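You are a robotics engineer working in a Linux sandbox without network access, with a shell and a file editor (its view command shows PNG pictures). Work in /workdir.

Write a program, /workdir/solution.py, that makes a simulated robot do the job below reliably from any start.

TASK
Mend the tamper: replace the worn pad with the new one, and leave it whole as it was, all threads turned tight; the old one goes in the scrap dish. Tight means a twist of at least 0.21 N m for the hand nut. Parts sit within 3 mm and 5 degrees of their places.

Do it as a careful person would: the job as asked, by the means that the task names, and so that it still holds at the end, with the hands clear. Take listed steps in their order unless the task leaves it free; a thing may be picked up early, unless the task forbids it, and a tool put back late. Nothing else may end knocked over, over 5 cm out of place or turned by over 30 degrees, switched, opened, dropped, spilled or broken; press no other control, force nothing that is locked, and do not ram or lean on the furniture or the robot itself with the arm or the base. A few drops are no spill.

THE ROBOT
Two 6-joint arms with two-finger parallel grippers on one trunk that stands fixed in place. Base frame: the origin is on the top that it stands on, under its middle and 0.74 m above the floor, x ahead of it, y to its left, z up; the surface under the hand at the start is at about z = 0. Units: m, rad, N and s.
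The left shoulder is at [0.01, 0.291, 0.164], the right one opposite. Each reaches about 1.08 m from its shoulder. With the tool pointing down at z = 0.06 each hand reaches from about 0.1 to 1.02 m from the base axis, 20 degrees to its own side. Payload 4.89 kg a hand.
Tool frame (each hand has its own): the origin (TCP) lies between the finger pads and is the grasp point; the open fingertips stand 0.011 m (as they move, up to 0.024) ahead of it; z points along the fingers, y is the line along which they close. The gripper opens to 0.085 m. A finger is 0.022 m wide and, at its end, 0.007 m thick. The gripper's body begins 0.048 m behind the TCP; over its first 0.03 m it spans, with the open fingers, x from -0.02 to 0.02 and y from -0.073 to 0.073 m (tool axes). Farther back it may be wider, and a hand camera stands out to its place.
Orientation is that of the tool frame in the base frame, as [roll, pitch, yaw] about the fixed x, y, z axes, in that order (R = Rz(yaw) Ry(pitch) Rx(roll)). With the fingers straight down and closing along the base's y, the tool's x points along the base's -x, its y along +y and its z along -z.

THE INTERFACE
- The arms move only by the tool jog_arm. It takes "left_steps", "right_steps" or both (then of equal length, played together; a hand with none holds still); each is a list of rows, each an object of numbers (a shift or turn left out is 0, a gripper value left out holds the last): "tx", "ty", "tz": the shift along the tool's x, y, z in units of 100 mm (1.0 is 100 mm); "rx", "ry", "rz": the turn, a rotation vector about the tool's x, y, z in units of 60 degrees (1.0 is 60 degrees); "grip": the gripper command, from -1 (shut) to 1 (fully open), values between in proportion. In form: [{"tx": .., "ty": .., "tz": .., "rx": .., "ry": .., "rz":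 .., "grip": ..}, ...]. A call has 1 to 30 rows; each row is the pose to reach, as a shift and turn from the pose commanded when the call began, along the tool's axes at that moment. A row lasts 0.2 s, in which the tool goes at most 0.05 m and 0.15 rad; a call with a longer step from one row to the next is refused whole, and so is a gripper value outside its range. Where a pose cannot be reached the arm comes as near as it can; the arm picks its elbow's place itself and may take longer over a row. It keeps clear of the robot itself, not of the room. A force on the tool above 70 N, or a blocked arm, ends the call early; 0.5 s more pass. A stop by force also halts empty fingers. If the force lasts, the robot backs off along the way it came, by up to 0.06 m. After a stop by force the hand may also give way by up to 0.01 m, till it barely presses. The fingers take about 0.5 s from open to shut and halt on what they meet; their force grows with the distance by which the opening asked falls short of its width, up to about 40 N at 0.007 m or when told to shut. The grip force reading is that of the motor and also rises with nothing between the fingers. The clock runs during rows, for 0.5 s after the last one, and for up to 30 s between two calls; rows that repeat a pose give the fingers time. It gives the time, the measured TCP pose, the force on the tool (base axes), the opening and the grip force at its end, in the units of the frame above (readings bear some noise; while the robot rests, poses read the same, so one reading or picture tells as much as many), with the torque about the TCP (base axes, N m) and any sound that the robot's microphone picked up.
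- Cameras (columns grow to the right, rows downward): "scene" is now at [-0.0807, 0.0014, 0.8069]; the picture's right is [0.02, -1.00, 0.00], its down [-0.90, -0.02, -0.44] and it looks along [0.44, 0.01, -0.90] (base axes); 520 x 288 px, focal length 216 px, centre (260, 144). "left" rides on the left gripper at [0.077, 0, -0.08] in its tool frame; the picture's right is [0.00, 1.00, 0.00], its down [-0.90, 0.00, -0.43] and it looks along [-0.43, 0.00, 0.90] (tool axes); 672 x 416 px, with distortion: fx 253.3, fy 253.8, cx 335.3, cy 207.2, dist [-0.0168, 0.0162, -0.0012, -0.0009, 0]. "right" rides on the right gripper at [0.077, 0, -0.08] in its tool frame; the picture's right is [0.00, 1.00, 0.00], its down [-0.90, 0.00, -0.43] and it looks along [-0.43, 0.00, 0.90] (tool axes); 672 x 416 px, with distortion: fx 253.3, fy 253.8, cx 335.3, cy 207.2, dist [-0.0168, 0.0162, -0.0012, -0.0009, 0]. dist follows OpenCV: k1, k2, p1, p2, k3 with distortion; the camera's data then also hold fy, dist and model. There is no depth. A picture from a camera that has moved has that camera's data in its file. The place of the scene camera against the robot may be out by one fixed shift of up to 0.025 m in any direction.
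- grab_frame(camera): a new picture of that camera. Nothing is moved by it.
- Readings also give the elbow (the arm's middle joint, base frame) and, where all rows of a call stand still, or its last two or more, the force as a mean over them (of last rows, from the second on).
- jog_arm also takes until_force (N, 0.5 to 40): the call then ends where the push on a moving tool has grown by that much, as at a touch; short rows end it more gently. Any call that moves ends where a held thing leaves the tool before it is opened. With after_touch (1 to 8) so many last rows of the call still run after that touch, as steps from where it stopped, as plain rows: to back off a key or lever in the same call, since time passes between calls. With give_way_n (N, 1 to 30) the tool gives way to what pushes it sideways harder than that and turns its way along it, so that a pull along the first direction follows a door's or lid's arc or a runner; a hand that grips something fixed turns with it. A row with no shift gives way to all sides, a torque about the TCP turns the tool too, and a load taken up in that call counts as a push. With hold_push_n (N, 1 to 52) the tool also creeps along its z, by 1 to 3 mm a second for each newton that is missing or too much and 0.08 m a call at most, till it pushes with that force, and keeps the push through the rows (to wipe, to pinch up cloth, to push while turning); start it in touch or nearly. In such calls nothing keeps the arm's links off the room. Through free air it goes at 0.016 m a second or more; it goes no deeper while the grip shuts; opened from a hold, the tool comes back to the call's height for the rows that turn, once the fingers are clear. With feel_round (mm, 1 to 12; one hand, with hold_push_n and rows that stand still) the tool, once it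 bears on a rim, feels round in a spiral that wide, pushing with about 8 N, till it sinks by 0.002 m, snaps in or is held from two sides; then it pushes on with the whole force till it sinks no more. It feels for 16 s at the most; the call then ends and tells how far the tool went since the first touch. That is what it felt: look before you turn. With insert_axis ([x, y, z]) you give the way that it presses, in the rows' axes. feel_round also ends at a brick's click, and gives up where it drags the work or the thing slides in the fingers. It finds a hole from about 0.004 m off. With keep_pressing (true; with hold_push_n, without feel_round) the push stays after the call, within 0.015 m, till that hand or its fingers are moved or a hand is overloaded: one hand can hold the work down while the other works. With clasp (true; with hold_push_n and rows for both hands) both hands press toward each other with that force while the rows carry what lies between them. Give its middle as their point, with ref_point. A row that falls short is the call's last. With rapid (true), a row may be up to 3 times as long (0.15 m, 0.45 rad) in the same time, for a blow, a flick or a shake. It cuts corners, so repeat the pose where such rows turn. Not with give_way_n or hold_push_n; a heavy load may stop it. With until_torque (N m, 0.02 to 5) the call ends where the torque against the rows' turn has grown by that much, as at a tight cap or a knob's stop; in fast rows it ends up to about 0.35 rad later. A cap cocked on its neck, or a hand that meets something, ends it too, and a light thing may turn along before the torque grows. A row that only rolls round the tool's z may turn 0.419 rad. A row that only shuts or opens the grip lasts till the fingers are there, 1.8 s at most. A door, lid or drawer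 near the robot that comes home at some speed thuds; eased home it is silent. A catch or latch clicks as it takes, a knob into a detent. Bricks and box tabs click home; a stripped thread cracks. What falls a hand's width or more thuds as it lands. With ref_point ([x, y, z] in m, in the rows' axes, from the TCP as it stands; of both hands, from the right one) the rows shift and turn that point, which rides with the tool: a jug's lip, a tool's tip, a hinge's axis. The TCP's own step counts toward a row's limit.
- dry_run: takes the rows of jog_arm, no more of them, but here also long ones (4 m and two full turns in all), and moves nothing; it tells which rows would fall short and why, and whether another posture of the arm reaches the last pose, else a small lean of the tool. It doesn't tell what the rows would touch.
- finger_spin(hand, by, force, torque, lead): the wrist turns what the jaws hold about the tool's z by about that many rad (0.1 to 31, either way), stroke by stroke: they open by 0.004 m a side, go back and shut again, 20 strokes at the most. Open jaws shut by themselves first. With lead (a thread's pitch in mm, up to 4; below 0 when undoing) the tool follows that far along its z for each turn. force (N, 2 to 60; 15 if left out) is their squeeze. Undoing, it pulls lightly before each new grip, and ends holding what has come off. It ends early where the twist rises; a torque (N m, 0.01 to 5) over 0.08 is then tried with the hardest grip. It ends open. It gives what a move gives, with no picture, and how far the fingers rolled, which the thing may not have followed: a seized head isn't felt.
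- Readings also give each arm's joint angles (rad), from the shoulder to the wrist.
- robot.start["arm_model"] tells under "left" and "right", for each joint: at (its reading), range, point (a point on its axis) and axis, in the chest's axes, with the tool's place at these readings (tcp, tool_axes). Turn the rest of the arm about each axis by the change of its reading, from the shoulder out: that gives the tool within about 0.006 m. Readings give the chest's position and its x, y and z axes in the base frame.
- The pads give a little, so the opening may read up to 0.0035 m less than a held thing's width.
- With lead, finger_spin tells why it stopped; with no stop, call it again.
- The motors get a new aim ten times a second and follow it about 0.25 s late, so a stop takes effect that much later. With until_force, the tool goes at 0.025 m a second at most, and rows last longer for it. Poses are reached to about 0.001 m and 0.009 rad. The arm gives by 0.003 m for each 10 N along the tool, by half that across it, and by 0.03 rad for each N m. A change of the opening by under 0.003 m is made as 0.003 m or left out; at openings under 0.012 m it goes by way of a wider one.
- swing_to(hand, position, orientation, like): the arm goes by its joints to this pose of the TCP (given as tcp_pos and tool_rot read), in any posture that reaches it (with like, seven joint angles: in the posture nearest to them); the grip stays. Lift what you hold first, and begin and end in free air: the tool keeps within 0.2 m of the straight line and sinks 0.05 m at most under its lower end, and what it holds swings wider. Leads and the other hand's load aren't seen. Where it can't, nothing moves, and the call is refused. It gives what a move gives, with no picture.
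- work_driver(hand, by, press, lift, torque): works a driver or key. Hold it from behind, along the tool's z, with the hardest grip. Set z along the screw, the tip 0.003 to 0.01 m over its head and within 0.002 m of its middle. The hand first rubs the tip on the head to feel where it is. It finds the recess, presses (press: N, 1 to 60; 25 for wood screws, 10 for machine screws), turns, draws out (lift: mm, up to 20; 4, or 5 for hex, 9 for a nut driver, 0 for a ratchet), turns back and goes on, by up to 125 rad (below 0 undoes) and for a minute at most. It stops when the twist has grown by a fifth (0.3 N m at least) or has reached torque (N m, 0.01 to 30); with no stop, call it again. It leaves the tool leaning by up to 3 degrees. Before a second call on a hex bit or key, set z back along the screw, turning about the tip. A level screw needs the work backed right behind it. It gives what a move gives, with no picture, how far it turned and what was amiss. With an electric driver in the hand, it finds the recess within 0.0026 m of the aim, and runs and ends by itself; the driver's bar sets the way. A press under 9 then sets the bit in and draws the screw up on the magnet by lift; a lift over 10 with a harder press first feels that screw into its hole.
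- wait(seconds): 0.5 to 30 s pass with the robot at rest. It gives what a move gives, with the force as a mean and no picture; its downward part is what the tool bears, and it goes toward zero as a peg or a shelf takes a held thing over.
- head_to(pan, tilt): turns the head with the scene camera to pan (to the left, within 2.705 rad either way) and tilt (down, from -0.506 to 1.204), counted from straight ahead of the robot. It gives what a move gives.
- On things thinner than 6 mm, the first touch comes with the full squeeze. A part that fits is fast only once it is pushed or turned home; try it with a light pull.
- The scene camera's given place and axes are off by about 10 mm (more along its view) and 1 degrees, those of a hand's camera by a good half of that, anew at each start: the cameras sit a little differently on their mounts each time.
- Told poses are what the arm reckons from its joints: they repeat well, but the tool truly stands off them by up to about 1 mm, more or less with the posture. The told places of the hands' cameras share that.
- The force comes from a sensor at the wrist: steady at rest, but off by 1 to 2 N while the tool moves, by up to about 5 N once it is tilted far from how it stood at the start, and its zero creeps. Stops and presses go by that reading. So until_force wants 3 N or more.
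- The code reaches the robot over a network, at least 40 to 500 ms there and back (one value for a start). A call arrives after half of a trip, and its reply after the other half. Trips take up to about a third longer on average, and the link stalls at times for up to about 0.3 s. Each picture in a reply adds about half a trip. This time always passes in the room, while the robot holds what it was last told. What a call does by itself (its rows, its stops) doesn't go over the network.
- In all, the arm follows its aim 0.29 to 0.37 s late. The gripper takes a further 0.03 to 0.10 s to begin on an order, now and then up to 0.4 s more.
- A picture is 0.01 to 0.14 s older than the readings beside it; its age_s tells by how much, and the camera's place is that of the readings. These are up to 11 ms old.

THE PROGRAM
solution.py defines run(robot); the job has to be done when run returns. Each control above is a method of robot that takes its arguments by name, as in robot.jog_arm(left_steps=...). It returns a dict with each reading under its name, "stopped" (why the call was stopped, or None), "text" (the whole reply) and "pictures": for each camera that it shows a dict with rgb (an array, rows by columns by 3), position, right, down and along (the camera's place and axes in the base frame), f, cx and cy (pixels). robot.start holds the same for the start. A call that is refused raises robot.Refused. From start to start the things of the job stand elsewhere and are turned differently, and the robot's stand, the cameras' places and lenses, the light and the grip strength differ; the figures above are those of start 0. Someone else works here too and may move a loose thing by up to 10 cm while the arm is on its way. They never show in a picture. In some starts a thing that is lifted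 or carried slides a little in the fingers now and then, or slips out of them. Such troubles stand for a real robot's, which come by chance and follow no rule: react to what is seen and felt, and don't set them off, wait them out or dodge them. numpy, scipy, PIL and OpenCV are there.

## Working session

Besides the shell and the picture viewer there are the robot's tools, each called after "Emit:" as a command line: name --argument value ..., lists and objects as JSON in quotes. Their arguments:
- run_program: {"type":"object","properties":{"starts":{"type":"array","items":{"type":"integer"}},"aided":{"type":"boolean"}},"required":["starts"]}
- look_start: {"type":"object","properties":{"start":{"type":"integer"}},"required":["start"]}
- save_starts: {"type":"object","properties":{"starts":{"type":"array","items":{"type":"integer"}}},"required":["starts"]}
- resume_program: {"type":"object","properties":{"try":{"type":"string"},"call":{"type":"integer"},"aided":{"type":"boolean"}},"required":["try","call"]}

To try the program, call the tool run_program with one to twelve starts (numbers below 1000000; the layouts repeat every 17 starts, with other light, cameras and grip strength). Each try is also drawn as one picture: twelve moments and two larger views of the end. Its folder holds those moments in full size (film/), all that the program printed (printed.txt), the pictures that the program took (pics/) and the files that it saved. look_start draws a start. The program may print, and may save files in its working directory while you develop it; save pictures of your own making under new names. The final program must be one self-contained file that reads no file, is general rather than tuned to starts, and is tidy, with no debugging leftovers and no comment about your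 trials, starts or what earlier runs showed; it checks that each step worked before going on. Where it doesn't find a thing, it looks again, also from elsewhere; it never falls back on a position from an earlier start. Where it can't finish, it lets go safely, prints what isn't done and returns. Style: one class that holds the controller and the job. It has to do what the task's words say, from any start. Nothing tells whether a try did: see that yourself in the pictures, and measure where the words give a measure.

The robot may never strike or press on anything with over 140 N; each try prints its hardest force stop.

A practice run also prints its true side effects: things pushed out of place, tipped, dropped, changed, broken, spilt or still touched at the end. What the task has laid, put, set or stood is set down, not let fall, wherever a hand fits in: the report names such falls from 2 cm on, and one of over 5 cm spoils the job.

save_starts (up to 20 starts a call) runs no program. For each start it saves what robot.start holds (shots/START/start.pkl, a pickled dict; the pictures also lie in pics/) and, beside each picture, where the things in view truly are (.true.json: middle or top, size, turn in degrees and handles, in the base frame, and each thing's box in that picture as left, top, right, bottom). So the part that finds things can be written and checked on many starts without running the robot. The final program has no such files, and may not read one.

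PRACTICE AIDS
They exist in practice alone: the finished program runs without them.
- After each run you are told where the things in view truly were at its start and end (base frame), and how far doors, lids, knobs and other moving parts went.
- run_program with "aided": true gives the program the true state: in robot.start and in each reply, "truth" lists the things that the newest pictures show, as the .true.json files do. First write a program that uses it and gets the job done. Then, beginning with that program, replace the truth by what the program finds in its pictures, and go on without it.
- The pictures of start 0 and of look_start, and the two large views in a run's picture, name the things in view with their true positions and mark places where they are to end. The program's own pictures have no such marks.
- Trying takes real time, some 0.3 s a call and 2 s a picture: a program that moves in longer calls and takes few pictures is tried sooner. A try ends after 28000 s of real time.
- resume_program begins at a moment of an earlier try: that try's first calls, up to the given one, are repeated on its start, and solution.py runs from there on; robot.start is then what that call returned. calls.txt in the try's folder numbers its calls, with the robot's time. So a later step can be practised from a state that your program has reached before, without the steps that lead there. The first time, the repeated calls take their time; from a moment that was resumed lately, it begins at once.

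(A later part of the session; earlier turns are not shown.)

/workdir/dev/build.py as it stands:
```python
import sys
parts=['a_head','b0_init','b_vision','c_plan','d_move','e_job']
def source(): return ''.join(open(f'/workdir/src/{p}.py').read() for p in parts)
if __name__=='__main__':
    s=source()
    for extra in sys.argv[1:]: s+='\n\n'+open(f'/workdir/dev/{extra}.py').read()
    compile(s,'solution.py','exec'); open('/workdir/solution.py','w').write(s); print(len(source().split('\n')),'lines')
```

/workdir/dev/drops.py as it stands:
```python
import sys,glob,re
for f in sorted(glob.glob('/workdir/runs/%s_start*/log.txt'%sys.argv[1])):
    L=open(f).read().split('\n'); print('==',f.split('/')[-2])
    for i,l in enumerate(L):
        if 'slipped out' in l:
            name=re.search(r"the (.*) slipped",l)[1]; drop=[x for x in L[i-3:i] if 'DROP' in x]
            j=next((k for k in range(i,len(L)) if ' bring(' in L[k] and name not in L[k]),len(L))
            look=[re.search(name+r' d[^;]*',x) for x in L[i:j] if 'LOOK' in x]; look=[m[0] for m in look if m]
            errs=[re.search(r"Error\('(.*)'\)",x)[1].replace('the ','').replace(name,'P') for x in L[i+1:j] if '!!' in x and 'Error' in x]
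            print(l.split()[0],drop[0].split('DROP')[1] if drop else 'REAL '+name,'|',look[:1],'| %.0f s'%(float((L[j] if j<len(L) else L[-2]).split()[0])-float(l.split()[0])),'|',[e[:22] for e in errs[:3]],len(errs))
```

```bash
cd /workdir; cat src/e_job.py
```

```text
    # Handling parts

    @staticmethod
    def lifted(part, pose):
        """The tool pose that holds a part clear above where it is gripped or set down with this pose."""
        if (pose @ frame(z=PINCH))[2, 3] < part.pinch + 0.01:
            return raised(pose, 0.06)
        return raised(pose, to=STUD_TOP + 0.018 + part.pinch + PINCH)

    def close_in(self, base, hover):
        """Measure a thing from here and again from the tool pose hover, which goes with the thing.

        Gives how far the thing is from where it was thought to be; or None, if it had to be found anew.
        """
        before = base.pose
        views = [self.look()]
        if self.refine(base, views) >= base.good_fit:
            self.move(base.pose @ inv(before) @ hover)
            views.append(self.look())
            self.refine(base, views, 0.002)
            if self.agreement(self.with_nuts(base), views[1:], unseen=1) >= base.good_fit:
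                return base.pose @ inv(before)
        self.failures += 1
        self.find(base, [] if base.width else views[-1:])
        return None

    def grip_options(self, part, target, gap):
        """Grips (hand, tool pose) that let a part be put on the target; after those, any that let it be laid down."""
        options = [(cost, hand, pose) for cost, pose in self.grips(part, gap) for hand in SIDE]
        if self.threaded(part):
            yield from self.ranked(self.for_turning(options, -1), gap, part)
            return
        grips = self.ranked(options, gap, part)
        aims = [None] if target is None or target is self.tamper and askew(part) else [target, None]
        for aim, tilt in product(aims, stances(part)):
            moves = np.array([pose @ inv(part.pose) for _, pose in self.places(part, aim, tilt)])
            for hand, pose in grips:
                if len(moves) and self.clearance(hand, moves @ pose, part.width + PLAY, part).max() > 0.001:
                    yield hand, pose

    def go_over(self, part, target):
        """Go high above a grip for a part. Gives its tool pose and the opening that there is room for, or None."""
        for gap in (part.width + PLAY, part.width + LEAST_PLAY):
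            plan = self.approach((hand, [raised(pose, to=LOOK_HEIGHT), pose])
                                 for hand, pose in self.grip_options(part, target, gap))
            if plan:
                return plan[1], gap
        return None, None

    def reach_for(self, part, target):
        """Go above a part, measure where it is, and lower the open fingers round it."""
        for _ in range(3):
            base = part if part.on_tamper is None else self.tamper
            pose, gap = self.go_over(part, target)
            if pose is None:
                self.find(base)
                continue
            grip = inv(part.pose) @ pose
            self.set_gap(part.width + PLAY)
            if self.close_in(base, self.lifted(part, pose)) is not None:
                break
        else:
            part.on_tamper = None
            raise RuntimeError(f'no way to grip the {part.name}')
        pose = part.pose @ grip
        if gap < part.width + PLAY:
            self.set_gap(gap)
        self.settle(self.lifted(part, pose))
        if self.rise(pose[2, 3] - self.height(), 0.01, until_force=8):
            part.on_tamper = None
            raise RuntimeError(f'the fingers met something on their way to the {part.name}')
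        self.grasp = inv(grip)
        self.grasp[[X, Z], 3] += (inv(self.tool()) @ pose)[[X, Z], 3]

    def clasp(self, part):
        self.set_gap(0)
        if abs(self.read('finger_gap') - part.width) > 0.003:
            part.on_tamper = None
            raise RuntimeError(f'the fingers did not close on the {part.name}')

    def lift(self, part):
        """Take the gripped part straight up and off whatever it is on. One that sticks is left on the tamper."""
        self.held, part.on_tamper = part, None
        if self.rise(self.lifted(part, self.tool())[2, 3] - self.height(), 0.01, until_force=15):
            self.lose()
            raise RuntimeError(f'the {part.name} sticks')

    def let_go(self, part):
        """Open the fingers and draw them up, clear of the part."""
        self.held = None
        self.set_gap(part.width + PLAY)
        self.rise(self.lifted(part, self.tool())[2, 3] - self.height())

    def lower(self, height):
        """Go straight down, gently, till the held part touches. Tells whether it did so above this tool height."""
        while self.height() > height + 0.002:
            way = max(height - self.height(), -0.055)
            if self.rise(way, 0.002, until_force=5):
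                return True
            if way > -0.055:
                break
        return False

    def outlooks(self, part, pose, target):
        """Ways in from above to a tool pose that sets the part down, such that the camera sees the target."""
        high, near = raised(pose, to=LOOK_HEIGHT), self.lifted(part, pose)
        if target is None:
            return [[near, pose]]
        if part.round:
            return [[high, near, pose]]
        return [[high @ frame(0.03, aside), raised(near, 0.03) @ frame(0.0, aside), near, pose]
                for aside in np.roll((0.1, -0.1), self.failures)]

    def carry_to(self, target):
        """Carry the held part to its place on the target, if any. Gives the tool poses above that place and in it."""
        part = self.held
        for _ in range(3):
            options = [(cost, self.hand, pose @ inv(self.grasp))
                       for tilt in stances(part) for cost, pose in self.places(part, target, tilt)]
            if target is self.tamper and part.name == 'hand nut':
                options = self.for_turning(options, 1)
            plan = self.approach((hand, way) for hand, pose in self.ranked(options, part.width + PLAY)
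                                 for way in self.outlooks(part, pose, target))
            if plan is None:
                break
            change = np.eye(4) if target is None else self.close_in(target, plan[1])
            if change is not None:
                return change @ plan[-2:]
        raise RuntimeError(f'no way to set the {part.name} down')

    def lay_down(self, target=None):
        """Set the held part down in the dish or on the table.

        One that touches far too early has met something or has slid in the fingers; another place will tell which.
        """
        part = self.held
        _, pose = self.carry_to(target)
        self.lower(pose[2, 3] - 0.04)
        part.pose = pose @ self.grasp
        if self.height() > pose[2, 3] + SLIDE:
            self.grasp = inv(self.tool()) @ part.pose
            self.bare[norm(PLAN - part.pose[:2, 3], axis=2) < 0.03] = False
            raise RuntimeError(f'the {part.name} touched too early on its way down')
        self.let_go(part)

    def press_home(self, height):
        """Lower the held part till it bears with the tool at this height, feeling for the way where it catches.

        A part that bears early and has no way further down has slid in the fingers, if they reach that far up it.
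        """
        overlap = bounds(self.held, np.eye(4))[1][Z] - self.held.pinch + SLIDE
        for _ in range(5):
            if not self.lower(height - 0.007):
                break
            caught = self.height()
            if caught < height + 0.0025:
                return
            self.jog([{}] * 3, hold_push_n=10, feel_round=4, insert_axis=list(map(float, -self.tool()[2, :3])))
            if self.height() > caught - 0.0015:
                if caught < height + overlap:
                    return
                break
        raise RuntimeError(f'the {self.held.name} does not go home')

    def put_on(self):
        """Put the held part in its place on the tamper; a nut is screwed on and tightened."""
        part = self.held
        above, pose = self.carry_to(self.tamper)
        self.settle(above)
        if part.name == 'hand nut':
            self.screw_on(part, pose)
        else:
            self.press_home(pose[2, 3])
        self.seat(part, part.home)
        self.let_go(part)

    # Threads

    @staticmethod
    def threaded(part):
        return part.name == 'hand nut' and part.on_tamper is not None

    def wrist(self):
        return self.arm(self.hand, self.tool()[None]).roll[0]

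    def holds_fast(self):
        """Whether the gripped nut stays down under a light pull."""
        before = self.height()
        self.rise(0.003)
        return self.height() < before + 0.001

    def regrip(self, nut, wrist):
        """Open the fingers, bring the wrist back to this roll and the tool to the nut's height, and grip again."""
        self.held = None
        self.set_gap(nut.width + 0.01)
        self.roll(wrist - self.wrist(), round(self.height() - nut.pose[2, 3] - nut.pinch - PINCH, 3))
        self.clasp(nut)

    def turn(self, angle, step=0.41, **guard):
        """Turn the gripped nut clockwise, following its thread. Tells whether the guard stopped it."""
        return self.roll(angle, angle * LEAD, step, **guard)

    def unscrew(self, nut):
        """Undo the gripped nut, stroke by stroke, till it is off its thread."""
        first, stroke = self.wrist(), self.stroke(self.hand, self.tool(), -1)
        for _ in range(int(2 * THREAD_LENGTH / LEAD / stroke)):
            self.turn(-stroke)
            if not self.holds_fast():
                return
            self.seat(nut, raised(nut.home, min((nut.on_tamper - nut.home)[2, 3] + stroke * LEAD, THREAD_LENGTH)))
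            self.regrip(nut, first)
        raise RuntimeError('the hand nut does not come off')

    def screw_on(self, nut, pose):
        """Start the held nut on its thread, run it down to where the tool has this pose, and tighten it."""
        first, stroke = self.wrist(), self.stroke(self.hand, pose, 1)
        for _ in range(3):
            self.press_home(pose[2, 3] + THREAD_LENGTH - 0.0007)
            self.turn(stroke)
            if self.holds_fast():
                break
            self.roll(-stroke, 0)
        else:
            raise RuntimeError('the hand nut does not catch its thread')
        left, snug = THREAD_LENGTH, False
        for _ in range(int(1.6 * THREAD_LENGTH / LEAD / stroke) + 3):
            left -= (self.wrist() - first) * LEAD
            self.seat(nut, raised(nut.home, max(left, 0.0005)))
            self.regrip(nut, first)
            if snug and left < 0.002:
                return self.tighten(nut, first)
            snug = self.turn(stroke, 0.41 if left > (stroke + PI) * LEAD else 0.15, until_torque=SNUG)
        raise RuntimeError('the hand nut does not run down its thread')

    def tighten(self, nut, first):
        """Turn the snug nut slowly, stroke by stroke, till it has twice been measured to bear a firm twist."""
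        firm = 0
        for _ in range(12):
            self.turn(1.1, 0.04, until_torque=TIGHT)
            firm += abs(self.read('ft_torque')[2]) > FIRM
            if firm == 2:
                return
            self.regrip(nut, first)
        raise RuntimeError('the hand nut does not get tight')

    # The job

    def calibrate(self, overview):
        """Find how the working hand's camera really sits, from views of the tamper from all sides.

        The camera's error turns with the hand, so the tamper is amid the places where it seems to be.
        """
        views = [overview]
        for along, height in ((0.0, 0.3), (0.06, 0.19), (-0.06, 0.19)):
            x, y, _ = carry(self.tamper.pose, np.array([[along, 0, 0]]))[0]
            poses = [tool_pose(x, y, height, heading_of(self.tamper.pose) + turn) for turn in TURNS[::3]]
            while poses:
                pose = poses.pop(np.abs(self.arm(self.hand, np.array(poses)).roll - self.wrist()).argmin())
                if self.approach([(self.hand, [pose])]):
                    views.append(self.look())
        places = [self.tamper.pose[:2, 3] for view in views[1:5] if self.recognise(self.tamper, [view])]
        if len(views) < 6 or not places:
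            raise RuntimeError(f'the {self.hand} camera does not get enough views of the tamper')
        self.put(self.tamper, frame(*np.median(places, 0), yaw=heading_of(self.tamper.pose)))
        for slack in (0.025, 0.012, 0.006):
            quality = self.refine(self.tamper, views, slack, calibrate=True)
        if quality < 0.55:
            raise RuntimeError(f'the {self.hand} camera could not be calibrated')
        self.calibrated.add(self.hand)
        for view in views:
            view.calibrated = True
        return views

    def survey(self):
        """Park the arms, calibrate both cameras and find the things of the job."""
        self.calibrated.clear()
        overviews, views = [], []
        self.switch_to('right')
        self.switch_to('left')
        for hand, station in zip(SIDE, STATIONS):
            self.mount[hand] = np.eye(4)
            if not self.approach([(hand, [tool_pose(*station, 0.38, PI, 0.45)])]):
                raise RuntimeError(f'the {hand} hand cannot get over the table')
            overviews.append(self.look())
            if not self.calibrated:
                self.find(self.tamper, overviews)
                self.switch_to(hand)
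            views += self.calibrate(overviews[-1])
            if self.leaflet.pose is None:
                self.find(self.leaflet, views)
        self.refine(self.leaflet, views, 0.01)
        for item in (self.dish, self.new_pad):
            self.find(item, overviews)
        self.map_table(overviews)
        for bar in (self.top_bar, self.guide_bar):
            for _, pose in self.spots(bar, bar.pose)[:1]:
                self.reserved[bar.name] = Record(solids=bar.solids, pose=pose)

    def worn_pad(self):
        """Tell the worn pad, which is brown, from the others."""
        for view in chain(self.lookouts(self.tamper), self.overviews(self.tamper)):
            browns = []
            for pad in self.pads:
                points = carry(pad.pose, drum(0.03, 0, 0).corners + 0.0187 * UP)
                colours = colours_at(view, project(view, points)[None])[0][self.in_sight(view, points)]
                browns.append(np.median(colours @ (1, 0, -1) / colours.sum(1)) if len(colours) > 20 else 0)
            if sum(brown > 0.2 for brown in browns) == 1:
                worn = self.pads[np.argmax(browns)]
                worn.name, worn.solids[0].colour, worn.solids[1].colour = 'worn pad', BROWN, BROWN
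                return worn
        raise RuntimeError('the worn pad cannot be told from the others')

    def check_dish(self, pad):
        """Make sure that the dish is still round the pad that was just set down."""
        view = self.look()
        if self.refine(self.dish, [view]) < self.dish.good_fit:
            self.find(self.dish, [view])
        if (np.abs(bounds(pad, inv(self.dish.pose) @ pad.pose))[:, :2] > self.dish.solids[0].half[:2] + 0.002).any():
            raise RuntimeError('the worn pad is not in the dish')

    def bring(self, part, target):
        """Bring a part onto the tamper, into the dish or (with no target) onto the table."""
        self.reach_for(part, target)
        crooked = askew(part)
        self.clasp(part)
        if self.threaded(part):
            self.unscrew(part)
        self.lift(part)
        if target is not self.tamper:
            self.lay_down(target)
        elif crooked:
            raise RuntimeError(f'the {part.name} has to be stood on the table first')
        else:
            self.put_on()
        if target is self.dish:
            self.check_dish(part)

    def recover(self):
        """Get clear of the work, and lay down what the hand still holds."""
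        if self.held:
            self.lift(self.held)
            self.lay_down()
        else:
            self.set_gap(max(self.read('finger_gap'), 0.04))
            self.rise(max(0.17 - self.height(), 0), 0.01, until_force=30)

    def persist(self, step, *arguments):
        """Carry a step out, through any setbacks."""
        self.failures, self.caution = 0, {}
        for _ in range(TRIES):
            try:
                if self.setback:
                    self.recover()
                self.setback = None
                return step(*arguments)
            except (RuntimeError, self.robot.Refused) as setback:
                self.setback = setback
                self.failures += 1
        raise RuntimeError(self.setback)

    def withdraw(self):
        """Set down what is still held, right where it is if need be, and take the hand out of the way."""
        try:
            self.persist(self.park)
        except RuntimeError:
            if self.held:
                self.lower(0.02)
                self.let_go(self.held)
                self.park()

    def mend(self):
        stack = [*self.nuts, self.top_bar, *self.spacers, self.guide_bar]
        todo = ['take the tamper apart', 'put the worn pad in the scrap dish', 'fit the new pad', 'build the tamper up']
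        try:
            self.persist(self.survey)
            for part in stack:
                self.persist(self.bring, part, None)
            todo.pop(0)
            worn = self.persist(self.worn_pad)
            self.persist(self.bring, worn, self.dish)
            todo.pop(0)
            self.new_pad.home = worn.home
            self.persist(self.bring, self.new_pad, self.tamper)
            todo.pop(0)
            for part in reversed(stack):
                self.persist(self.bring, part, self.tamper)
            print('The tamper is mended.')
        except RuntimeError as reason:
            print(f'Stopped: {reason}. Not done: {", ".join(todo)}.')
        try:
            self.withdraw()
        except (RuntimeError, self.robot.Refused) as reason:
            print(f'The hand could not be drawn back: {reason}.')


def run(robot):
    Mender(robot).mend()
```

```bash
cd /workdir; python3 dev/drops.py 020 | cut -c1-220 | head -150; cat dev/trace.py dev/butter.py; cat dev/rv.py
```

```text
== 020_start83
223.0  hand nut row 7 of 29 | ['hand nut d(6.6 0.7 0.5) y0.0 t0'] | 157 s | [] 0
500.5  guide bar row 4 of 10 | ['guide bar d(9.9 -6.4 0.0) y-7.3 t0'] | 128 s | ['fingers met something ', 'fingers met something ', 'fingers met something '] 5
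622.3  guide bar row 3 of 29 | [] | 6 s | [] 0
== 020_start84
435.9  top bar row 3 of 12 | ['top bar d(23.6 -35.9 7.0) y0.1 t30'] | 1199 s | ['fingers did not close ', 'fingers did not close ', 'fingers did not close '] 5
== 020_start85
296.5  hand nut row 0 of 29 | ['hand nut d(-5.2 10.3 0.5) y0.0 t0'] | 452 s | ['P slipped out of finge', 'P slipped out of finge', 'P slipped out of finge'] 4
324.0  hand nut row 4 of 29 | ['hand nut d(-5.2 10.3 0.5) y0.0 t0'] | 425 s | ['P slipped out of finge', 'P slipped out of finge', 'no way to grip P'] 3
474.1  hand nut row 5 of 29 | ['hand nut d(-1.9 5.2 0.5) y0.0 t0'] | 275 s | ['P slipped out of finge', 'no way to grip P'] 2
504.9  hand nut row 3 of 29 | ['hand nut d(-1.5 66.5 0.5) y0.0 t180'] | 244 s | ['no way to grip P'] 1
910.5  worn pad row 13 of 14 | [] | 769 s | ['P slipped out of finge', 'P slipped out of finge', 'fingers did not close '] 5
972.4  worn pad row 2 of 8 | [] | 707 s | ['P slipped out of finge', 'fingers did not close ', 'fingers did not close '] 4
1075.1  worn pad row 5 of 8 | [] | 604 s | ['fingers did not close ', 'fingers did not close ', 'fingers did not close '] 3
== 020_start86
218.4  hand nut row 0 of 12 | ['hand nut d(-0.4 -0.4 109.5) y0.0 t0'] | 372 s | ['P sticks', 'P sticks'] 2
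610.0  top bar row 5 of 13 | ['top bar d(11.9 8.9 -0.0) y7.5 t0'] | 28 s | [] 0
656.7  spacer row 5 of 7 | ['spacer d(-81.3 27.1 -1.0) y0.0 t90'] | 136 s | [] 0
841.6  worn pad row 6 of 14 | ['worn pad d(0.2 -0.2 2.5) y0.0 t9'] | 36 s | [] 0
900.7  new pad row 0 of 2 | ['new pad d(1.3 -0.8 15.5) y0.0 t0'] | 94 s | ['P has to be stood on t'] 1
1071.7  spacer row 0 of 3 | ['spacer d(-0.8 -1.4 64.0) y0.0 t0'] | 541 s | ['P slipped out of finge', 'P has to be stood on t', 'P slipped out of finge'] 4
1406.9  spacer row 4 of 9 | ['spacer d(1.0 -0.6 -0.5) y0.0 t0'] | 205 s | ['P has to be stood on t', 'P slipped out of finge', 'P has to be stood on t'] 3
1466.5  spacer row 0 of 9 | ['spacer d(-2.7 6.0 -1.0) y0.0 t90'] | 146 s | ['P has to be stood on t'] 1
== 020_start87
385.9  top bar row 3 of 29 | [] | 33 s | [] 0
535.4  worn pad row 10 of 14 | ['worn pad d(0.2 -0.2 -1.3) y0.0 t111'] | 772 s | ['P slipped out of finge', 'no way to grip P', 'no way to grip P'] 5
558.9  worn pad row 0 of 9 | ['worn pad d(0.2 -0.2 -1.3) y0.0 t111'] | 748 s | ['no way to grip P', 'no way to grip P', 'no way to grip P'] 4
== 020_start88
365.0  top bar row 3 of 6 | [] | 53 s | [] 0
464.0  spacer row 3 of 9 | [] | 31 s | [] 0
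549.9  worn pad row 10 of 14 | ['worn pad d(-1.9 0.3 -0.1) y0.0 t0'] | 37 s | [] 0
606.0  new pad row 0 of 7 | ['new pad d(-33.7 24.1 0.5) y0.0 t0'] | 71 s | [] 0
696.1  guide bar row 0 of 7 | ['guide bar d(-1.9 -0.2 0.3) y0.6 t180'] | 63 s | [] 0
824.1  spacer row 7 of 8 | ['spacer d(-1.8 -0.5 64.0) y0.0 t0'] | 281 s | [] 0
== 020_start89
337.0  hand nut row 0 of 12 | ['hand nut d(-0.6 -0.9 109.5) y0.0 t0'] | 188 s | ['fingers did not close '] 1
635.2  guide bar row 4 of 10 | [] | 40 s | [] 0
697.5  worn pad row 0 of 9 | ['worn pad d(-2.2 -1.1 2.2) y0.0 t111'] | 1063 s | ['no way to grip P', 'no way to grip P', 'no way to grip P'] 5
== 020_start90
384.0  hand nut row 3 of 29 | ['hand nut d(26.8 45.2 0.5) y0.0 t180'] | 91 s | ['P slipped out of finge'] 1
415.3  hand nut row 7 of 29 | ['hand nut d(26.8 45.2 0.5) y0.0 t180'] | 59 s | [] 0
559.9  spacer row 6 of 9 | [] | 327 s | [] 0
909.1  guide bar row 0 of 13 | [] | 104 s | ['P slipped out of finge'] 1
964.6  guide bar row 3 of 10 | [] | 48 s | [] 0
1078.8  new pad row 8 of 11 | [] | 2936 s | ['fingers did not close ', 'fingers did not close ', 'fingers did not close '] 5
== 020_start91
343.8  hand nut row 0 of 29 | ['hand nut d(-32.7 -68.7 0.5) y0.0 t0'] | 64 s | [] 0
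555.1  worn pad row 0 of 11 | ['worn pad d(0.9 -1.1 -4.0) y0.0 t111'] | 99 s | [] 0
762.3  spacer row 0 of 3 | ['spacer d(1.5 1.0 64.0) y0.0 t0'] | 326 s | [] 0
== 020_start92
228.0  hand nut row 4 of 29 | [] | 161 s | [] 0
511.0  guide bar row 3 of 12 | ['guide bar d(12.4 19.8 0.0) y-13.4 t180'] | 173 s | ['no way to grip P', 'no way to grip P', 'no way to grip P'] 5
== 020_start93
224.0  hand nut row 0 of 7 | ['hand nut d(-2.6 33.3 109.5) y0.0 t0'] | 2342 s | ['P sticks', 'P slipped out of finge', 'fingers did not close '] 7
634.1  hand nut row 1 of 22 | ['hand nut d(-808.4 -1929.8 -733.5) y0.0 t90'] | 1932 s | ['fingers did not close ', 'fingers did not close ', 'fingers did not close '] 5
== 020_start94
281.2  hand nut row 4 of 29 | [] | 153 s | [] 0
454.4  top bar row 3 of 6 | [] | 60 s | [] 0
534.9  spacer row 0 of 8 | ['spacer d(-29.3 -24.8 64.0) y0.0 t0'] | 351 s | ['P slipped out of finge', 'P slipped out of finge'] 2
832.0  spacer row 5 of 9 | [] | 54 s | ['P slipped out of finge'] 1
850.3  spacer row 5 of 9 | [] | 35 s | [] 0
949.2  worn pad row 1 of 9 | ['worn pad d(-28.6 -34.7 -8.5) y0.0 t90'] | 436 s | ['fingers did not close ', 'fingers did not close ', 'fingers did not close '] 5
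def traced(robot, log):
    """A Mender that writes its steps to a log."""
    def short(a):
        if isinstance(a, Record): return getattr(a, 'name', 'view')
        if isinstance(a, np.ndarray) and a.shape == (4, 4):
            return '<%.4f %.4f %.4f h%.1f t%.1f>' % (*a[:3, 3], np.degrees(heading_of(a)), np.degrees(np.arccos(min(abs(a[2, 2]), 1))))
        if isinstance(a, (float, np.floating)): return '%.4g' % a
        if isinstance(a, (list, tuple)): return '[%d]' % len(a) if len(a) > 2 else '[%s]' % ' '.join(map(short, a))
        return str(a)[:24]
    class Traced(Mender):
        depth = 0
        setbacks = []
        def say(self, *a): print('%6.1f' % self.reading['time_s'], ' ' * self.depth + ' '.join(map(str, a)), file=log, flush=True)
    def wrap(name):
        inner = getattr(Mender, name)
        brief = name in ('refine', 'recognise', 'in_reach', 'holds_fast', 'roll', 'rise', 'set_gap', 'settle', 'move', 'agreement')
        def method(self, *a, **kw):
            head = '%s(%s)' % (name, ', '.join([*map(short, a), *('%s=%s' % (k, short(v)) for k, v in kw.items())]))
            quiet = getattr(self, 'quiet', False)
            if not brief and not quiet: self.say(head)
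            self.depth += 1; self.quiet = quiet or brief
            try:
                out = inner(self, *a, **kw)
            except Exception as e:
                if not hasattr(e, 'seen'):
                    e.seen = True; self.say('!!', head, repr(e)); self.setbacks.append('%.0f %s' % (self.reading['time_s'], str(e)[:70]))
                raise
            finally:
                self.depth -= 1; self.quiet = quiet
            if quiet: return out
            if name in ('refine', 'recognise', 'find'): self.say(head, '->', short(out), short(a[0].pose))
            elif name in ('roll', 'rise', 'set_gap', 'settle', 'move', 'approach', 'holds_fast'):
                self.say(head if brief else '..', '->', short(out), self.hand, short(self.tool()) if self.hand else '', *(('F', self.read('wrist_force'), 'T', self.read('ft_torque')[2], 'g', self.read('finger_gap')) if self.hand else ()))
            elif brief: self.say(head, '->', short(out))
            return out
        setattr(Traced, name, method)
    for name in ('survey calibrate find refine recognise approach in_reach park bring pick reach_for lift carry_to lay_down put_on press_home unscrew screw_on '
                 'holds_fast roll rise set_gap settle move recover withdraw worn_pad check_dish tighten').split():
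        if hasattr(Mender, name): wrap(name)
    Traced.setbacks = []
    return Traced(robot)
TRIES = 6


def butter(m):
    """Practice only: lets lifted parts fall now and then, a few seconds after lift-off, to try the recovery."""
    rng = np.random.default_rng(int(abs(np.asarray(m.robot.start['pictures']['scene']['rgb'], int).sum())) % 100003)
    jog, lift = m.jog, m.lift
    due = [None]
    def lift_(part):
        if m.held is None:
            due[0] = rng.uniform(1.0, 6.5) if rng.random() < (0.12 if m.failures else 0.7 if 'pad' in part.name else 0.35) else None
        return lift(part)
    def jog_(rows, **guard):
        if due[0] is not None and m.held and 'hold_push_n' not in guard and 'grip' not in rows[-1]:
            before = np.zeros(3)
            for k, row in enumerate(rows):
                here = np.array([row.get(a, 0) for a in ('tx', 'ty', 'tz')]) / 10
                due[0] -= max(0.2, norm(here - before) / 0.025 if 'until_force' in guard else 0); before = here
                if due[0] <= 0 and k < 25:
                    due[0] = None
                    m.say('DROP', m.held.name, 'row', k, 'of', len(rows))
                    return jog(rows[:k] + [dict(row, grip=(m.held.width + 0.006) / 0.0425 - 1), row, row, dict(row, grip=-1), row])
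            due[0] -= 0.8
        return jog(rows, **guard)
    m.jog, m.lift = jog_, lift_
"""replay of recorded views: rv.load('011_start17') -> list of (record, Mender with the state then, view)"""
import sys,os
os.environ['OMP_NUM_THREADS']='1'; os.environ['OPENBLAS_NUM_THREADS']='1'
exec(open('/workdir/dev/vt.py').read())
def records(run):
    f=open('/workdir/runs/%s/views.pkl'%run,'rb')
    while True:
        try: yield pickle.load(f)
        except EOFError: return
def restore(r,k):
    m=V(k); fresh=dict(vars(m)); st=r['state']
    for key in('mount','grey','calibrated','camera_to_tool','hand','grasp'): setattr(m,key,st[key])
    old=[st['tamper'],st['dish'],st['leaflet'],*st['parts']]
    for a,b in zip([m.tamper,m.dish,m.leaflet,*m.parts],old):
        a.pose,a.home,a.on_tamper=b.pose,b.home,b.on_tamper
        if b is st['held']: m.held=a
        if b.name=='worn pad': a.name=b.name; a.solids[0].colour,a.solids[1].colour=BROWN,BROWN
    m.reading=r['reading']; m.robot.s=r['picture']
    return m,m.look()
```

```bash
cd /workdir; ls runs/020_start85 runs/020_start85/film | head -50; ls runs/020_start85/pics | wc -l; cat dev/pm.py dev/vt.py | head -90; tail -40 runs/020_start85/printed.txt | cut -c1-250
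```

```text
runs/020_start85:
calls.txt
film
film.png
log.txt
pics
printed.txt
raw.txt
solution.py
state_141.pkl
state_156.pkl
state_172.pkl
state_222.pkl
state_239.pkl
state_286.pkl
state_311.pkl
state_329.pkl
state_345.pkl
state_361.pkl
state_380.pkl
state_393.pkl
state_425.pkl
state_455.pkl
state_497.pkl
state_546.pkl
state_89.pkl
views.pkl

runs/020_start85/film:
00_0s.png
01_40s.png
02_97s.png
03_162s.png
04_229s.png
05_357s.png
06_502s.png
07_813s.png
08_952s.png
09_1153s.png
10_1462s.png
11_1684s.png
218
import sys, glob
from PIL import Image, ImageDraw
d, ids = sys.argv[1], sys.argv[2].split(',')
cols = int(sys.argv[3]) if len(sys.argv) > 3 else 3
ims = []
for i in ids:
    f = glob.glob('%s/pics/%03d_*.png' % (d, int(i)))[0]
    im = Image.open(f).convert('RGB').rotate(180); ImageDraw.Draw(im).text((3, 3), f.split('/')[-1], fill=(0, 255, 0)); ims.append(im)
w, h = ims[0].size
W = Image.new('RGB', (w * cols, h * ((len(ims) + cols - 1) // cols)))
for i, im in enumerate(ims): W.paste(im, (i % cols * w, i // cols * h))
W.save('v/pm.png')
"""offline vision test bench on real pictures, with the full source"""
import sys,pickle,time,numpy as np,cv2
sys.path.insert(0,'/workdir/dev')
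from PIL import Image
import build
exec(compile(build.source(),'solution.py','exec'))
class Stub:
    class Refused(Exception): pass
    def __init__(self,k): self.start=pickle.load(open('/workdir/shots/%d/start.pkl'%(k%17),'rb'))
    def grab_frame(self,camera): return dict(pictures={camera:self.s})
class V(Mender):
    def __init__(self,k=0): super().__init__(Stub(k))
    def view(self,s):
        self.robot.s=s; self.hand=s['cam']; self.reading=s['read']
        return self.look()
def truthpose(t,z=None): return frame(t['centre'][0],t['centre'][1],t['foot_top_z'][0] if z is None else z,yaw=np.radians(t['yaw']))
def draw(v,V_,things,balls=False,k=2):
    im=np.ascontiguousarray(cv2.resize((v.rgb*115).clip(0,255).astype(np.uint8),None,fx=k,fy=k,interpolation=cv2.INTER_CUBIC))
    t=V_.trace([x for x in things if x.pose is not None],v,0); p=project(v,t[:,:3]); ok=norm(p-t[:,3:5],axis=1)<1.1
    for q,o in zip(p,ok): cv2.circle(im,tuple(np.rint(((q+.5)*k-.5)*16).astype(int)),12,(0,255,0) if o else (255,0,255),-1,cv2.LINE_AA,4)
    if balls:
        B=gripper_balls(v.gap)
        for b in B[B[:,0]<.04]:
            c=carry(v.tool,b[None,:3])[0]; d=c-camera_of(v)[:3,3]; e1=np.cross(d,[.3,.5,.8]); e1/=norm(e1); e2=np.cross(d,e1); e2/=norm(e2)
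            r=b[3]/np.sqrt(max(1-(b[3]/norm(d))**2,.05)); a=np.linspace(0,2*PI,40)[:,None]
            q=project(v,c+r*(np.cos(a)*e1+np.sin(a)*e2)); q=q[np.isfinite(q).all(1)].clip(-3000,3000)
            if len(q): cv2.polylines(im,[np.rint(q*k).astype(np.int32)],False,(0,255,255),1)
    return im[::-1,::-1]
def sheet(ims,cols,out='/workdir/v/m.png',scale=1):
    h,w=max(i.shape[0] for i in ims),max(i.shape[1] for i in ims); W=np.zeros((h*((len(ims)+cols-1)//cols),w*cols,3),np.uint8)
    for n,i in enumerate(ims): W[n//cols*h:n//cols*h+i.shape[0],n%cols*w:n%cols*w+i.shape[1]]=i
    if scale!=1: W=cv2.resize(W,None,fx=scale,fy=scale,interpolation=cv2.INTER_AREA)
    Image.fromarray(W).save(out)
Stopped: the fingers did not close on the worn pad. Not done: put the worn pad in the scrap dish, fit the new pad, build the tamper up.
t=1684 11 setbacks
```

```bash
cd /workdir; awk '$1>=900' runs/020_start85/log.txt | grep -v -E "in_reach|set_gap" | cut -c1-190 | head -170
```

```text
 904.0   rise(-0.1213, 0.01, until_force=8) -> False left <0.2530 0.0039 0.0699 h-119.6 t0.3> F [-0.3, -0.6, 1.2] T 0.01 g 0.0319
 905.5  lift(worn pad)
 905.5    DROP worn pad row 13 of 14
 910.5    !! rise(0.1208, 0.01, until_force=15) RuntimeError('the worn pad slipped out of the fingers')
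 910.5 recover()
 913.2  rise(0, 0.01, until_force=30) -> False left <0.2532 0.0039 0.1908 h-119.6 t0.1> F [-0.6, -0.4, 0.1] T -0.01 g 0.04
 913.2 CALL 393
 913.2 bring(worn pad, scrap dish)
 913.2  reach_for(worn pad, scrap dish)
 913.2   approach(<generator object Mender)
 915.1   .. -> [<0.2531 0.0039 0.2400 h-119.7 t0.0> <0.2531 0.0039 0.0547 h-119.7 t0.0>] left <0.2530 0.0041 0.2398 h-119.6 t0.1> F [-0.7, -0.4, 0.2] T -0.02 g 0.04
 916.5   LOOK 65 call 397 
 916.5   refine(worn pad, [view]) -> 0 <0.2531 0.0039 0.0000 h-119.6 t0.0>
 916.5   find(worn pad, [])
 916.5    approach(<generator object Mender)
 919.5    .. -> [<0.3226 -0.0357 0.3000 h-90.0 t0.0>] left <0.3230 -0.0364 0.2996 h-90.2 t0.2> F [-0.7, -0.4, 0.0] T 0.0 g 0.0319
 919.5    LOOK 66 call 400 
 919.5    approach(<generator object Mender)
 923.2    .. -> [<0.1835 0.0434 0.3000 h-30.0 t0.0>] left <0.1841 0.0441 0.2996 h-30.2 t0.1> F [-0.2, -0.8, 0.2] T 0.02 g 0.0319
 923.2    LOOK 67 call 403 
 923.2    recognise(worn pad, [view view]) -> True <0.2521 0.0020 0.0157 h115.6 t14.4>
 923.2    approach(<generator object Mender)
 935.7    .. -> [<0.1800 -0.0326 0.3000 h30.0 t0.0>] left <0.1801 -0.0330 0.3000 h29.7 t0.3> F [-0.5, 0.3, 0.5] T 0.01 g 0.0319
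 935.7    LOOK 68 call 406 
 935.7    approach(<generator object Mender)
 938.6    .. -> [<0.3243 0.0366 0.3000 h0.0 t0.0>] left <0.3237 0.0375 0.3003 h0.1 t0.1> F [-1.1, -0.5, 0.7] T 0.01 g 0.0319
 938.6    LOOK 69 call 409 
 938.6    recognise(worn pad, [view view]) -> True <0.2494 0.0053 0.0169 h-14.8 t10.4>
 938.6   find(worn pad, []) -> None <0.2494 0.0053 0.0169 h-14.8 t10.4>
 938.6   approach(<generator object Mender)
 948.0   .. -> [<0.2567 0.0034 0.2400 h-59.7 t0.0> <0.2567 0.0034 0.0709 h-59.7 t0.0>] left <0.2565 0.0033 0.2401 h-59.2 t0.2> F [-0.1, -0.3, 0.6] T 0.02 g 0.0319
 949.2   LOOK 70 call 413 
 949.2   refine(worn pad, [view]) -> 0.7889 <0.2489 0.0059 0.0169 h-14.8 t10.4>
 951.3   move(<0.2562 0.0039 0.1907 h-59.7 t0.0>) -> False left <0.2568 0.0046 0.1901 h-59.6 t0.2> F [-0.7, -0.5, 0.7] T 0.02 g 0.0319
 951.3   LOOK 71 call 415 
 951.3   refine(worn pad, [view view], 0.002) -> 0.8439 <0.2488 0.0060 0.0169 h-14.8 t10.4>
 955.9   settle(<0.2561 0.0040 0.1907 h-59.7 t0.0>) -> None left <0.2568 0.0045 0.1910 h-59.6 t0.2> F [-0.5, -0.6, 0.4] T 0.02 g 0.0319
 961.9   rise(-0.1201, 0.01, until_force=8) -> False left <0.2571 0.0051 0.0711 h-59.6 t0.2> F [-0.2, -0.7, 0.8] T 0.03 g 0.0319
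 963.2  lift(worn pad)
 969.2   rise(0.1192, 0.01, until_force=15) -> False left <0.2557 0.0046 0.1895 h-59.6 t0.2> F [-0.6, -0.3, -0.9] T 0.01 g 0.0136
 969.2  lay_down(scrap dish)
 969.2   carry_to(scrap dish)
 969.2    approach(<generator object Mender)
 969.2     DROP worn pad row 2 of 8
 972.4     !! approach(<generator object Mender) RuntimeError('the worn pad slipped out of the fingers')
 972.4 recover()
 975.3  rise(0, 0.01, until_force=30) -> False left <0.2561 -0.1114 0.2114 h-76.1 t4.3> F [-0.4, -0.3, -0.1] T 0.02 g 0.04
 975.3 CALL 425
 975.3 bring(worn pad, scrap dish)
 975.3  reach_for(worn pad, scrap dish)
 975.3   approach(<generator object Mender)
 975.3    park()
 984.8   .. -> [<0.2524 -0.1109 0.2400 h-59.7 t0.0> <0.2524 -0.1109 0.0547 h-59.7 t0.0>] right <0.2545 -0.1105 0.2393 h-60.0 t0.1> F [0.2, -0.6, -0.1] T 0.0 g 0.0481
 986.2   LOOK 72 call 430 
 986.2   refine(worn pad, [view]) -> -5.421e-20 <0.2524 -0.1109 0.0000 h-31.4 t0.0>
 986.2   find(worn pad, [])
 986.2    approach(<generator object Mender)
 991.5    .. -> [<0.2941 -0.0426 0.3000 h60.0 t0.0>] right <0.2931 -0.0425 0.3003 h59.9 t0.3> F [0.0, -0.6, -0.7] T -0.03 g 0.0319
 991.5    LOOK 73 call 433 
 991.5    approach(<generator object Mender)
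 994.2    .. -> [<0.2108 -0.1792 0.3000 h60.0 t0.0>] right <0.2109 -0.1794 0.3002 h59.8 t0.4> F [0.0, 0.5, -1.0] T -0.03 g 0.0319
 994.2    LOOK 74 call 436 
 994.2    recognise(worn pad, [view view]) -> True <0.3290 -0.1588 0.0242 h-11.4 t72.3>
 994.2    approach(<generator object Mender)
1027.0    .. -> [<0.3448 -0.0804 0.3000 h-120.0 t0.0>] right <0.3441 -0.0812 0.2995 h-119.7 t0.6> F [-0.5, -0.1, -0.7] T -0.02 g 0.0319
1027.0    LOOK 75 call 440 
1027.0    approach(<generator object Mender)
1031.5    .. -> [<0.3132 -0.2372 0.3000 h-30.0 t0.0>] right <0.3120 -0.2366 0.3010 h-30.4 t0.5> F [-0.4, -0.3, 0.2] T -0.01 g 0.0319
1031.5    LOOK 76 call 443 
1031.5    recognise(worn pad, [view view]) -> True <0.3282 -0.1586 0.0280 h-11.0 t69.4>
1031.5   find(worn pad, []) -> None <0.3282 -0.1586 0.0280 h-11.0 t69.4>
1031.5   approach(<generator object Mender)
1061.2   .. -> [<0.3782 -0.1683 0.2400 h-11.0 t65.9> <0.3782 -0.1683 0.0218 h-11.0 t65.9>] right <0.3776 -0.1683 0.2403 h-10.9 t66.1> F [0.4, 1.0, -1.2] T 0.04 g 0.0319
1062.4   LOOK 77 call 447 
1062.4   refine(worn pad, [view]) -> 0.8217 <0.3280 -0.1596 0.0280 h-11.1 t69.4>
1064.8   move(<0.3780 -0.1694 0.0818 h-11.1 t65.9>) -> False right <0.3768 -0.1693 0.0815 h-11.4 t66.1> F [1.7, 1.0, -0.7] T 0.08 g 0.0319
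1064.8   LOOK 78 call 449 
1064.8   refine(worn pad, [view view], 0.002) -> 0.7141 <0.3280 -0.1591 0.0280 h-10.9 t69.4>
1066.7   settle(<0.3780 -0.1688 0.0818 h-10.9 t65.9>) -> None right <0.3779 -0.1683 0.0818 h-11.4 t66.1> F [1.5, 1.5, -1.0] T 0.13 g 0.0319
1070.3   rise(-0.05999, 0.01, until_force=8) -> False right <0.3778 -0.1684 0.0222 h-11.5 t66.1> F [0.8, 1.1, -0.1] T 0.09 g 0.0319
1071.8  lift(worn pad)
1071.8    DROP worn pad row 5 of 8
1075.1    !! rise(0.06, 0.01, until_force=15) RuntimeError('the worn pad slipped out of the fingers')
1075.1 recover()
1081.5  rise(0.0968, 0.01, until_force=30) -> False right <0.3783 -0.1684 0.1704 h-11.3 t66.0> F [2.1, 0.8, -1.4] T 0.04 g 0.04
1081.5 CALL 455
1081.5 bring(worn pad, scrap dish)
1081.5  reach_for(worn pad, scrap dish)
1081.5   approach(<generator object Mender)
1085.3   .. -> [<0.3281 -0.1584 0.2400 h30.3 t0.0> <0.3281 -0.1584 0.0547 h30.3 t0.0>] right <0.3286 -0.1583 0.2406 h30.4 t0.3> F [1.1, 0.1, -0.3] T -0.01 g 0.04
1086.5   LOOK 79 call 459 
1086.5   refine(worn pad, [view]) -> 0.1278 <0.3281 -0.1584 0.0000 h-11.3 t0.0>
1086.5   find(worn pad, [])
1086.5    approach(<generator object Mender)
1091.1    .. -> [<0.3438 -0.0800 0.3000 h120.0 t0.0>] right <0.3436 -0.0808 0.2997 h120.0 t0.2> F [-0.3, -0.9, -0.3] T -0.03 g 0.0319
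1091.1    LOOK 80 call 462 
1091.1    approach(<generator object Mender)
1094.0    .. -> [<0.3124 -0.2369 0.3000 h90.0 t0.0>] right <0.3123 -0.2363 0.2993 h90.0 t0.3> F [0.0, 1.1, 0.1] T -0.01 g 0.0319
1094.0    LOOK 81 call 465 
1094.0    recognise(worn pad, [view view]) -> False <0.3281 -0.1584 0.0000 h-11.3 t0.0>
1094.0    approach(<generator object Mender)
1122.5    .. -> [<0.4200 -0.2000 0.3800 h-0.0 t25.8>] right <0.4208 -0.2007 0.3808 h0.1 t25.8> F [0.3, -0.5, -1.4] T -0.08 g 0.0319
1122.5    LOOK 82 call 468 
1122.5    recognise(worn pad, [view view]) -> False <0.3281 -0.1584 0.0000 h-11.3 t0.0>
1122.5    approach(<generator object Mender)
1122.5     park()
1157.3    .. -> [<0.3200 0.0000 0.3800 h-0.0 t25.8>] left <0.3185 -0.0016 0.3797 h-0.2 t26.1> F [-1.1, 0.7, 0.9] T 0.08 g 0.04
1157.3    LOOK 83 call 472 
1157.3    recognise(worn pad, [view view]) -> False <0.3281 -0.1584 0.0000 h-11.3 t0.0>
1157.3    approach(<generator object Mender)
1190.4    .. -> [<0.5400 0.0000 0.3800 h-0.0 t25.8>] left <0.5410 0.0021 0.3795 h0.3 t25.9> F [-1.4, 0.4, 0.3] T 0.06 g 0.04
1190.4    LOOK 84 call 475 
1190.4    recognise(worn pad, [view view]) -> False <0.3281 -0.1584 0.0000 h-11.3 t0.0>
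1190.4    approach(<generator object Mender)
1190.4     park()
1228.3    .. -> [<0.5200 -0.4000 0.3800 h-0.0 t25.8>] right <0.5190 -0.3992 0.3798 h0.1 t26.4> F [0.6, 0.1, -0.8] T -0.05 g 0.0319
1228.3    LOOK 85 call 479 
1228.3    recognise(worn pad, [view view]) -> False <0.3281 -0.1584 0.0000 h-11.3 t0.0>
1228.3    approach(<generator object Mender)
1228.3     park()
1266.2    .. -> [<0.4200 0.2000 0.3800 h-0.0 t25.8>] left <0.4203 0.2010 0.3807 h-0.2 t25.9> F [-0.6, 0.8, 1.0] T 0.1 g 0.04
1266.2    LOOK 86 call 483 
1266.2    recognise(worn pad, [view view]) -> False <0.3281 -0.1584 0.0000 h-11.3 t0.0>
1266.2    approach(<generator object Mender)
1299.3    .. -> [<0.5200 0.4000 0.3800 h-0.0 t25.8>] left <0.5216 0.3996 0.3792 h-0.2 t25.8> F [-1.4, 0.9, 0.2] T 0.09 g 0.04
1299.3    LOOK 87 call 486 
1299.3    recognise(worn pad, [view view]) -> False <0.3281 -0.1584 0.0000 h-11.3 t0.0>
1299.3   find(worn pad, []) -> None <0.2534 0.0034 0.0150 h-119.7 t0.0>
1299.3   approach(<generator object Mender)
1334.0   .. -> [<0.2534 0.0034 0.2400 h-89.7 t0.0> <0.2534 0.0034 0.0697 h-89.7 t0.0>] left <0.2519 0.0054 0.2406 h-89.6 t0.3> F [0.3, 0.6, 0.5] T 0.03 g 0.04
1335.4   LOOK 88 call 490 
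1335.4   refine(tamper, [view]) -> 0.8992 <0.2674 0.0278 0.0000 h-119.7 t0.0>
1337.5   move(<0.2535 0.0035 0.1907 h-89.7 t0.0>) -> False left <0.2535 0.0028 0.1905 h-89.6 t0.2> F [0.2, -0.2, 0.7] T 0.04 g 0.0319
1337.5   LOOK 89 call 492 
1337.5   refine(tamper, [view view], 0.002) -> 0.8918 <0.2673 0.0278 0.0000 h-119.7 t0.0>
1339.5   settle(<0.2535 0.0035 0.1907 h-89.7 t0.0>) -> None left <0.2537 0.0037 0.1904 h-89.6 t0.2> F [-0.1, 0.0, 0.6] T 0.05 g 0.0319
1345.5   rise(-0.1207, 0.01, until_force=8) -> False left <0.2539 0.0035 0.0697 h-89.6 t0.2> F [0.3, 0.1, 0.8] T 0.04 g 0.0319
1346.8  !! bring(worn pad, scrap dish) RuntimeError('the fingers did not close on the worn pad')
1346.8 recover()
1353.4  rise(0.1003, 0.01, until_force=30) -> False left <0.2536 0.0040 0.1694 h-89.6 t0.2> F [0.0, 0.1, -0.2] T 0.02 g 0.04
1353.4 CALL 497
1353.4 bring(worn pad, scrap dish)
1353.4  reach_for(worn pad, scrap dish)
1353.4   approach(<generator object Mender)
1358.4   .. -> [<0.2535 0.0035 0.2400 h30.3 t0.0> <0.2535 0.0035 0.0697 h30.3 t0.0>] left <0.2539 0.0029 0.2406 h30.2 t0.1> F [0.0, 0.1, -0.1] T 0.0 g 0.04
1359.7   LOOK 90 call 501 
1359.7   refine(worn pad, [view]) -> 0.9346 <0.2491 0.0007 0.0150 h-119.7 t0.0>
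1361.8   move(<0.2491 0.0007 0.1907 h30.3 t0.0>) -> False left <0.2488 0.0009 0.1903 h30.7 t0.1> F [0.1, -0.1, 0.8] T 0.05 g 0.0319
1361.8   LOOK 91 call 503 
1361.8   refine(worn pad, [view view], 0.002) -> 0.6137 <0.2487 0.0004 0.0150 h-119.7 t0.0>
1361.8   find(worn pad, [])
1361.8    approach(<generator object Mender)
1364.5    .. -> [<0.3182 -0.0392 0.3000 h30.0 t0.0>] left <0.3178 -0.0385 0.3008 h30.2 t0.2> F [-0.4, 0.4, -0.2] T 0.02 g 0.0319
1364.5    LOOK 92 call 506 
1364.5    approach(<generator object Mender)
1372.7    .. -> [<0.1792 0.0401 0.3000 h-150.0 t0.0>] left <0.1788 0.0402 0.3008 h-149.6 t0.1> F [0.4, -0.3, 0.3] T 0.02 g 0.0319
1372.7    LOOK 93 call 510 
1372.7    recognise(worn pad, [view view]) -> True <0.4287 0.2949 0.0143 h54.9 t12.8>
1372.7    approach(<generator object Mender)
1406.4    .. -> [<0.3633 0.3409 0.3000 h-120.0 t0.0>] left <0.3639 0.3410 0.2997 h-120.5 t0.1> F [-1.0, -0.3, 0.3] T 0.0 g 0.0319
1406.4    LOOK 94 call 513 
1406.4    approach(<generator object Mender)
1409.3    .. -> [<0.4942 0.2490 0.3000 h-150.0 t0.0>] left <0.4945 0.2490 0.2995 h-149.9 t0.1> F [-0.9, 0.1, 0.6] T 0.02 g 0.0319
1409.3    LOOK 95 call 516 
1409.3    recognise(worn pad, [view view]) -> False <0.4287 0.2949 0.0143 h54.9 t12.8>
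1409.3    approach(<generator object Mender)
1430.9    .. -> [<0.4200 0.2000 0.3800 h-0.0 t25.8>] left <0.4196 0.2002 0.3806 h0.5 t26.1> F [-1.3, 0.7, 0.4] T 0.07 g 0.0319
1430.9    LOOK 96 call 519 
1430.9    recognise(worn pad, [view view]) -> False <0.4287 0.2949 0.0143 h54.9 t12.8>
1430.9    approach(<generator object Mender)
```

```bash
cd /workdir; cat > dev/views.py <<'E'
"""python3 dev/views.py RUN i,j,k [cols] [crop]: montage of logged looks (LOOK numbers)"""
import sys,pickle,numpy as np
from PIL import Image, ImageDraw
sys.path.insert(0,'/workdir/dev')
run=sys.argv[1]; want=[int(i) for i in sys.argv[2].split(',')]; cols=int(sys.argv[3]) if len(sys.argv)>3 else 3
f=open('/workdir/runs/%s/views.pkl'%run,'rb'); ims={}; n=0
while n<=max(want):
    try: r=pickle.load(f)
    except EOFError: break
    if n in want:
        im=Image.fromarray(np.asarray(r['picture']['rgb'],np.uint8)).rotate(180); ImageDraw.Draw(im).text((3,3),'%s LOOK %d'%(run,n),fill=(0,255,0)); ims[n]=im
    n+=1
ims=[ims[i] for i in want if i in ims]
w,h=ims[0].size
W=Image.new('RGB',(w*cols,h*((len(ims)+cols-1)//cols)))
for i,im in enumerate(ims): W.paste(im,(i%cols*w,i//cols*h))
W.save('/workdir/v/pm.png')
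E
cat dev/tail.py; python3 dev/views.py 020_start85 77,79,80,81,82,83 3
```

```text
import pickle, traceback


class Tap:
    """Practice only: passes calls on to the robot and keeps a record."""
    def __init__(self, robot):
        self.robot, self.start, self.Refused = robot, robot.start, robot.Refused
        self.n = 0; self.raw = open('raw.txt', 'w'); self.truth = None; self.picture = None
    def __getattr__(self, name):
        def call(**kw):
            self.n += 1
            try:
                r = getattr(self.robot, name)(**kw)
            except self.Refused as e:
                print(self.n, name, 'REFUSED', e, file=self.raw, flush=True); raise
            h = 'left' if 'left_steps' in kw or kw.get('camera') == 'left' else 'right'
            rows = kw.get(h + '_steps', [{}])
            opts = {k: v for k, v in kw.items() if 'steps' not in k}
            text = r.get('text', '')
            extra = text[:400] if 'fall short' in text or 'feel_round' in kw or any(w in text for w in ('thud', 'crack', 'click', 'ound')) else ''
            print(self.n, r.get('time_s'), name, h, len(rows), {k: round(v, 3) for k, v in rows[-1].items() if abs(v) > 5e-4}, opts or '',
                  *[r.get(f'{h}_{k}', '') for k in ('tcp_pos', 'tool_rot', 'wrist_force', 'ft_torque', 'finger_gap', 'finger_force')],
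                  r.get('stopped') or '', extra.replace('\n', ' | '), file=self.raw, flush=True)
            if name == 'grab_frame': self.truth, self.picture = r.get('truth'), r['pictures'][kw['camera']]
            return r
        return call


def run(robot):
    tap = Tap(robot); log = open('log.txt', 'w'); store = open('views.pkl', 'wb')
    m = traced(tap, log); look, bring = m.look, m.bring; count = [0]
    def state(): return {k: v for k, v in vars(m).items() if k not in ('robot', 'view', 'bare', 'reading') and not callable(v)}
    def look_():
        v = look()
        pickle.dump(dict(n=tap.n, picture=tap.picture, truth=tap.truth, state=state(), reading={k: x for k, x in m.reading.items() if k != 'pictures'}), store); store.flush()
        off = []
        for t in tap.truth or []:
            own = [p for p in m.known() if p.name.split()[-1] == t['name'].split()[-1].replace('plate', 'tamper') and 'centre' in t]
            if not own: continue
            def mid(p):
                c = np.vstack([carry(s.pose, s.corners) for s in p.solids]); return carry(p.pose, (c.min(0) + c.max(0))[None] / 2)[0]
            p = min(own, key=lambda p: norm(mid(p) - t['centre'])); d = (np.array(t['centre']) - mid(p)) * 1000
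            if p is m.held or norm(d) > 3 or t['tilt'] > 1:
                off.append('%s%s d(%.1f %.1f %.1f) y%.1f t%s' % ('*' * (p is m.held), p.name, *d, 0 if p.round else (t['yaw'] - np.degrees(heading_of(p.pose)) + 90) % 180 - 90, t['tilt']))
        m.say('LOOK', count[0], 'call', tap.n, '; '.join(off)); count[0] += 1
        return v
    def bring_(*a):
        m.say('CALL', tap.n)
        pickle.dump(dict(state(), bare=m.bare), open('state_%d.pkl' % tap.n, 'wb'))
        return bring(*a)
    m.look, m.bring = look_, bring_
    if 'butter' in globals(): butter(m)
    try:
        m.mend()
    except Exception:
        traceback.print_exc(file=log); log.flush(); print('CRASH', traceback.format_exc()[-200:])
    print('t=%.0f' % m.reading['time_s'], len(m.setbacks), 'setbacks')
```

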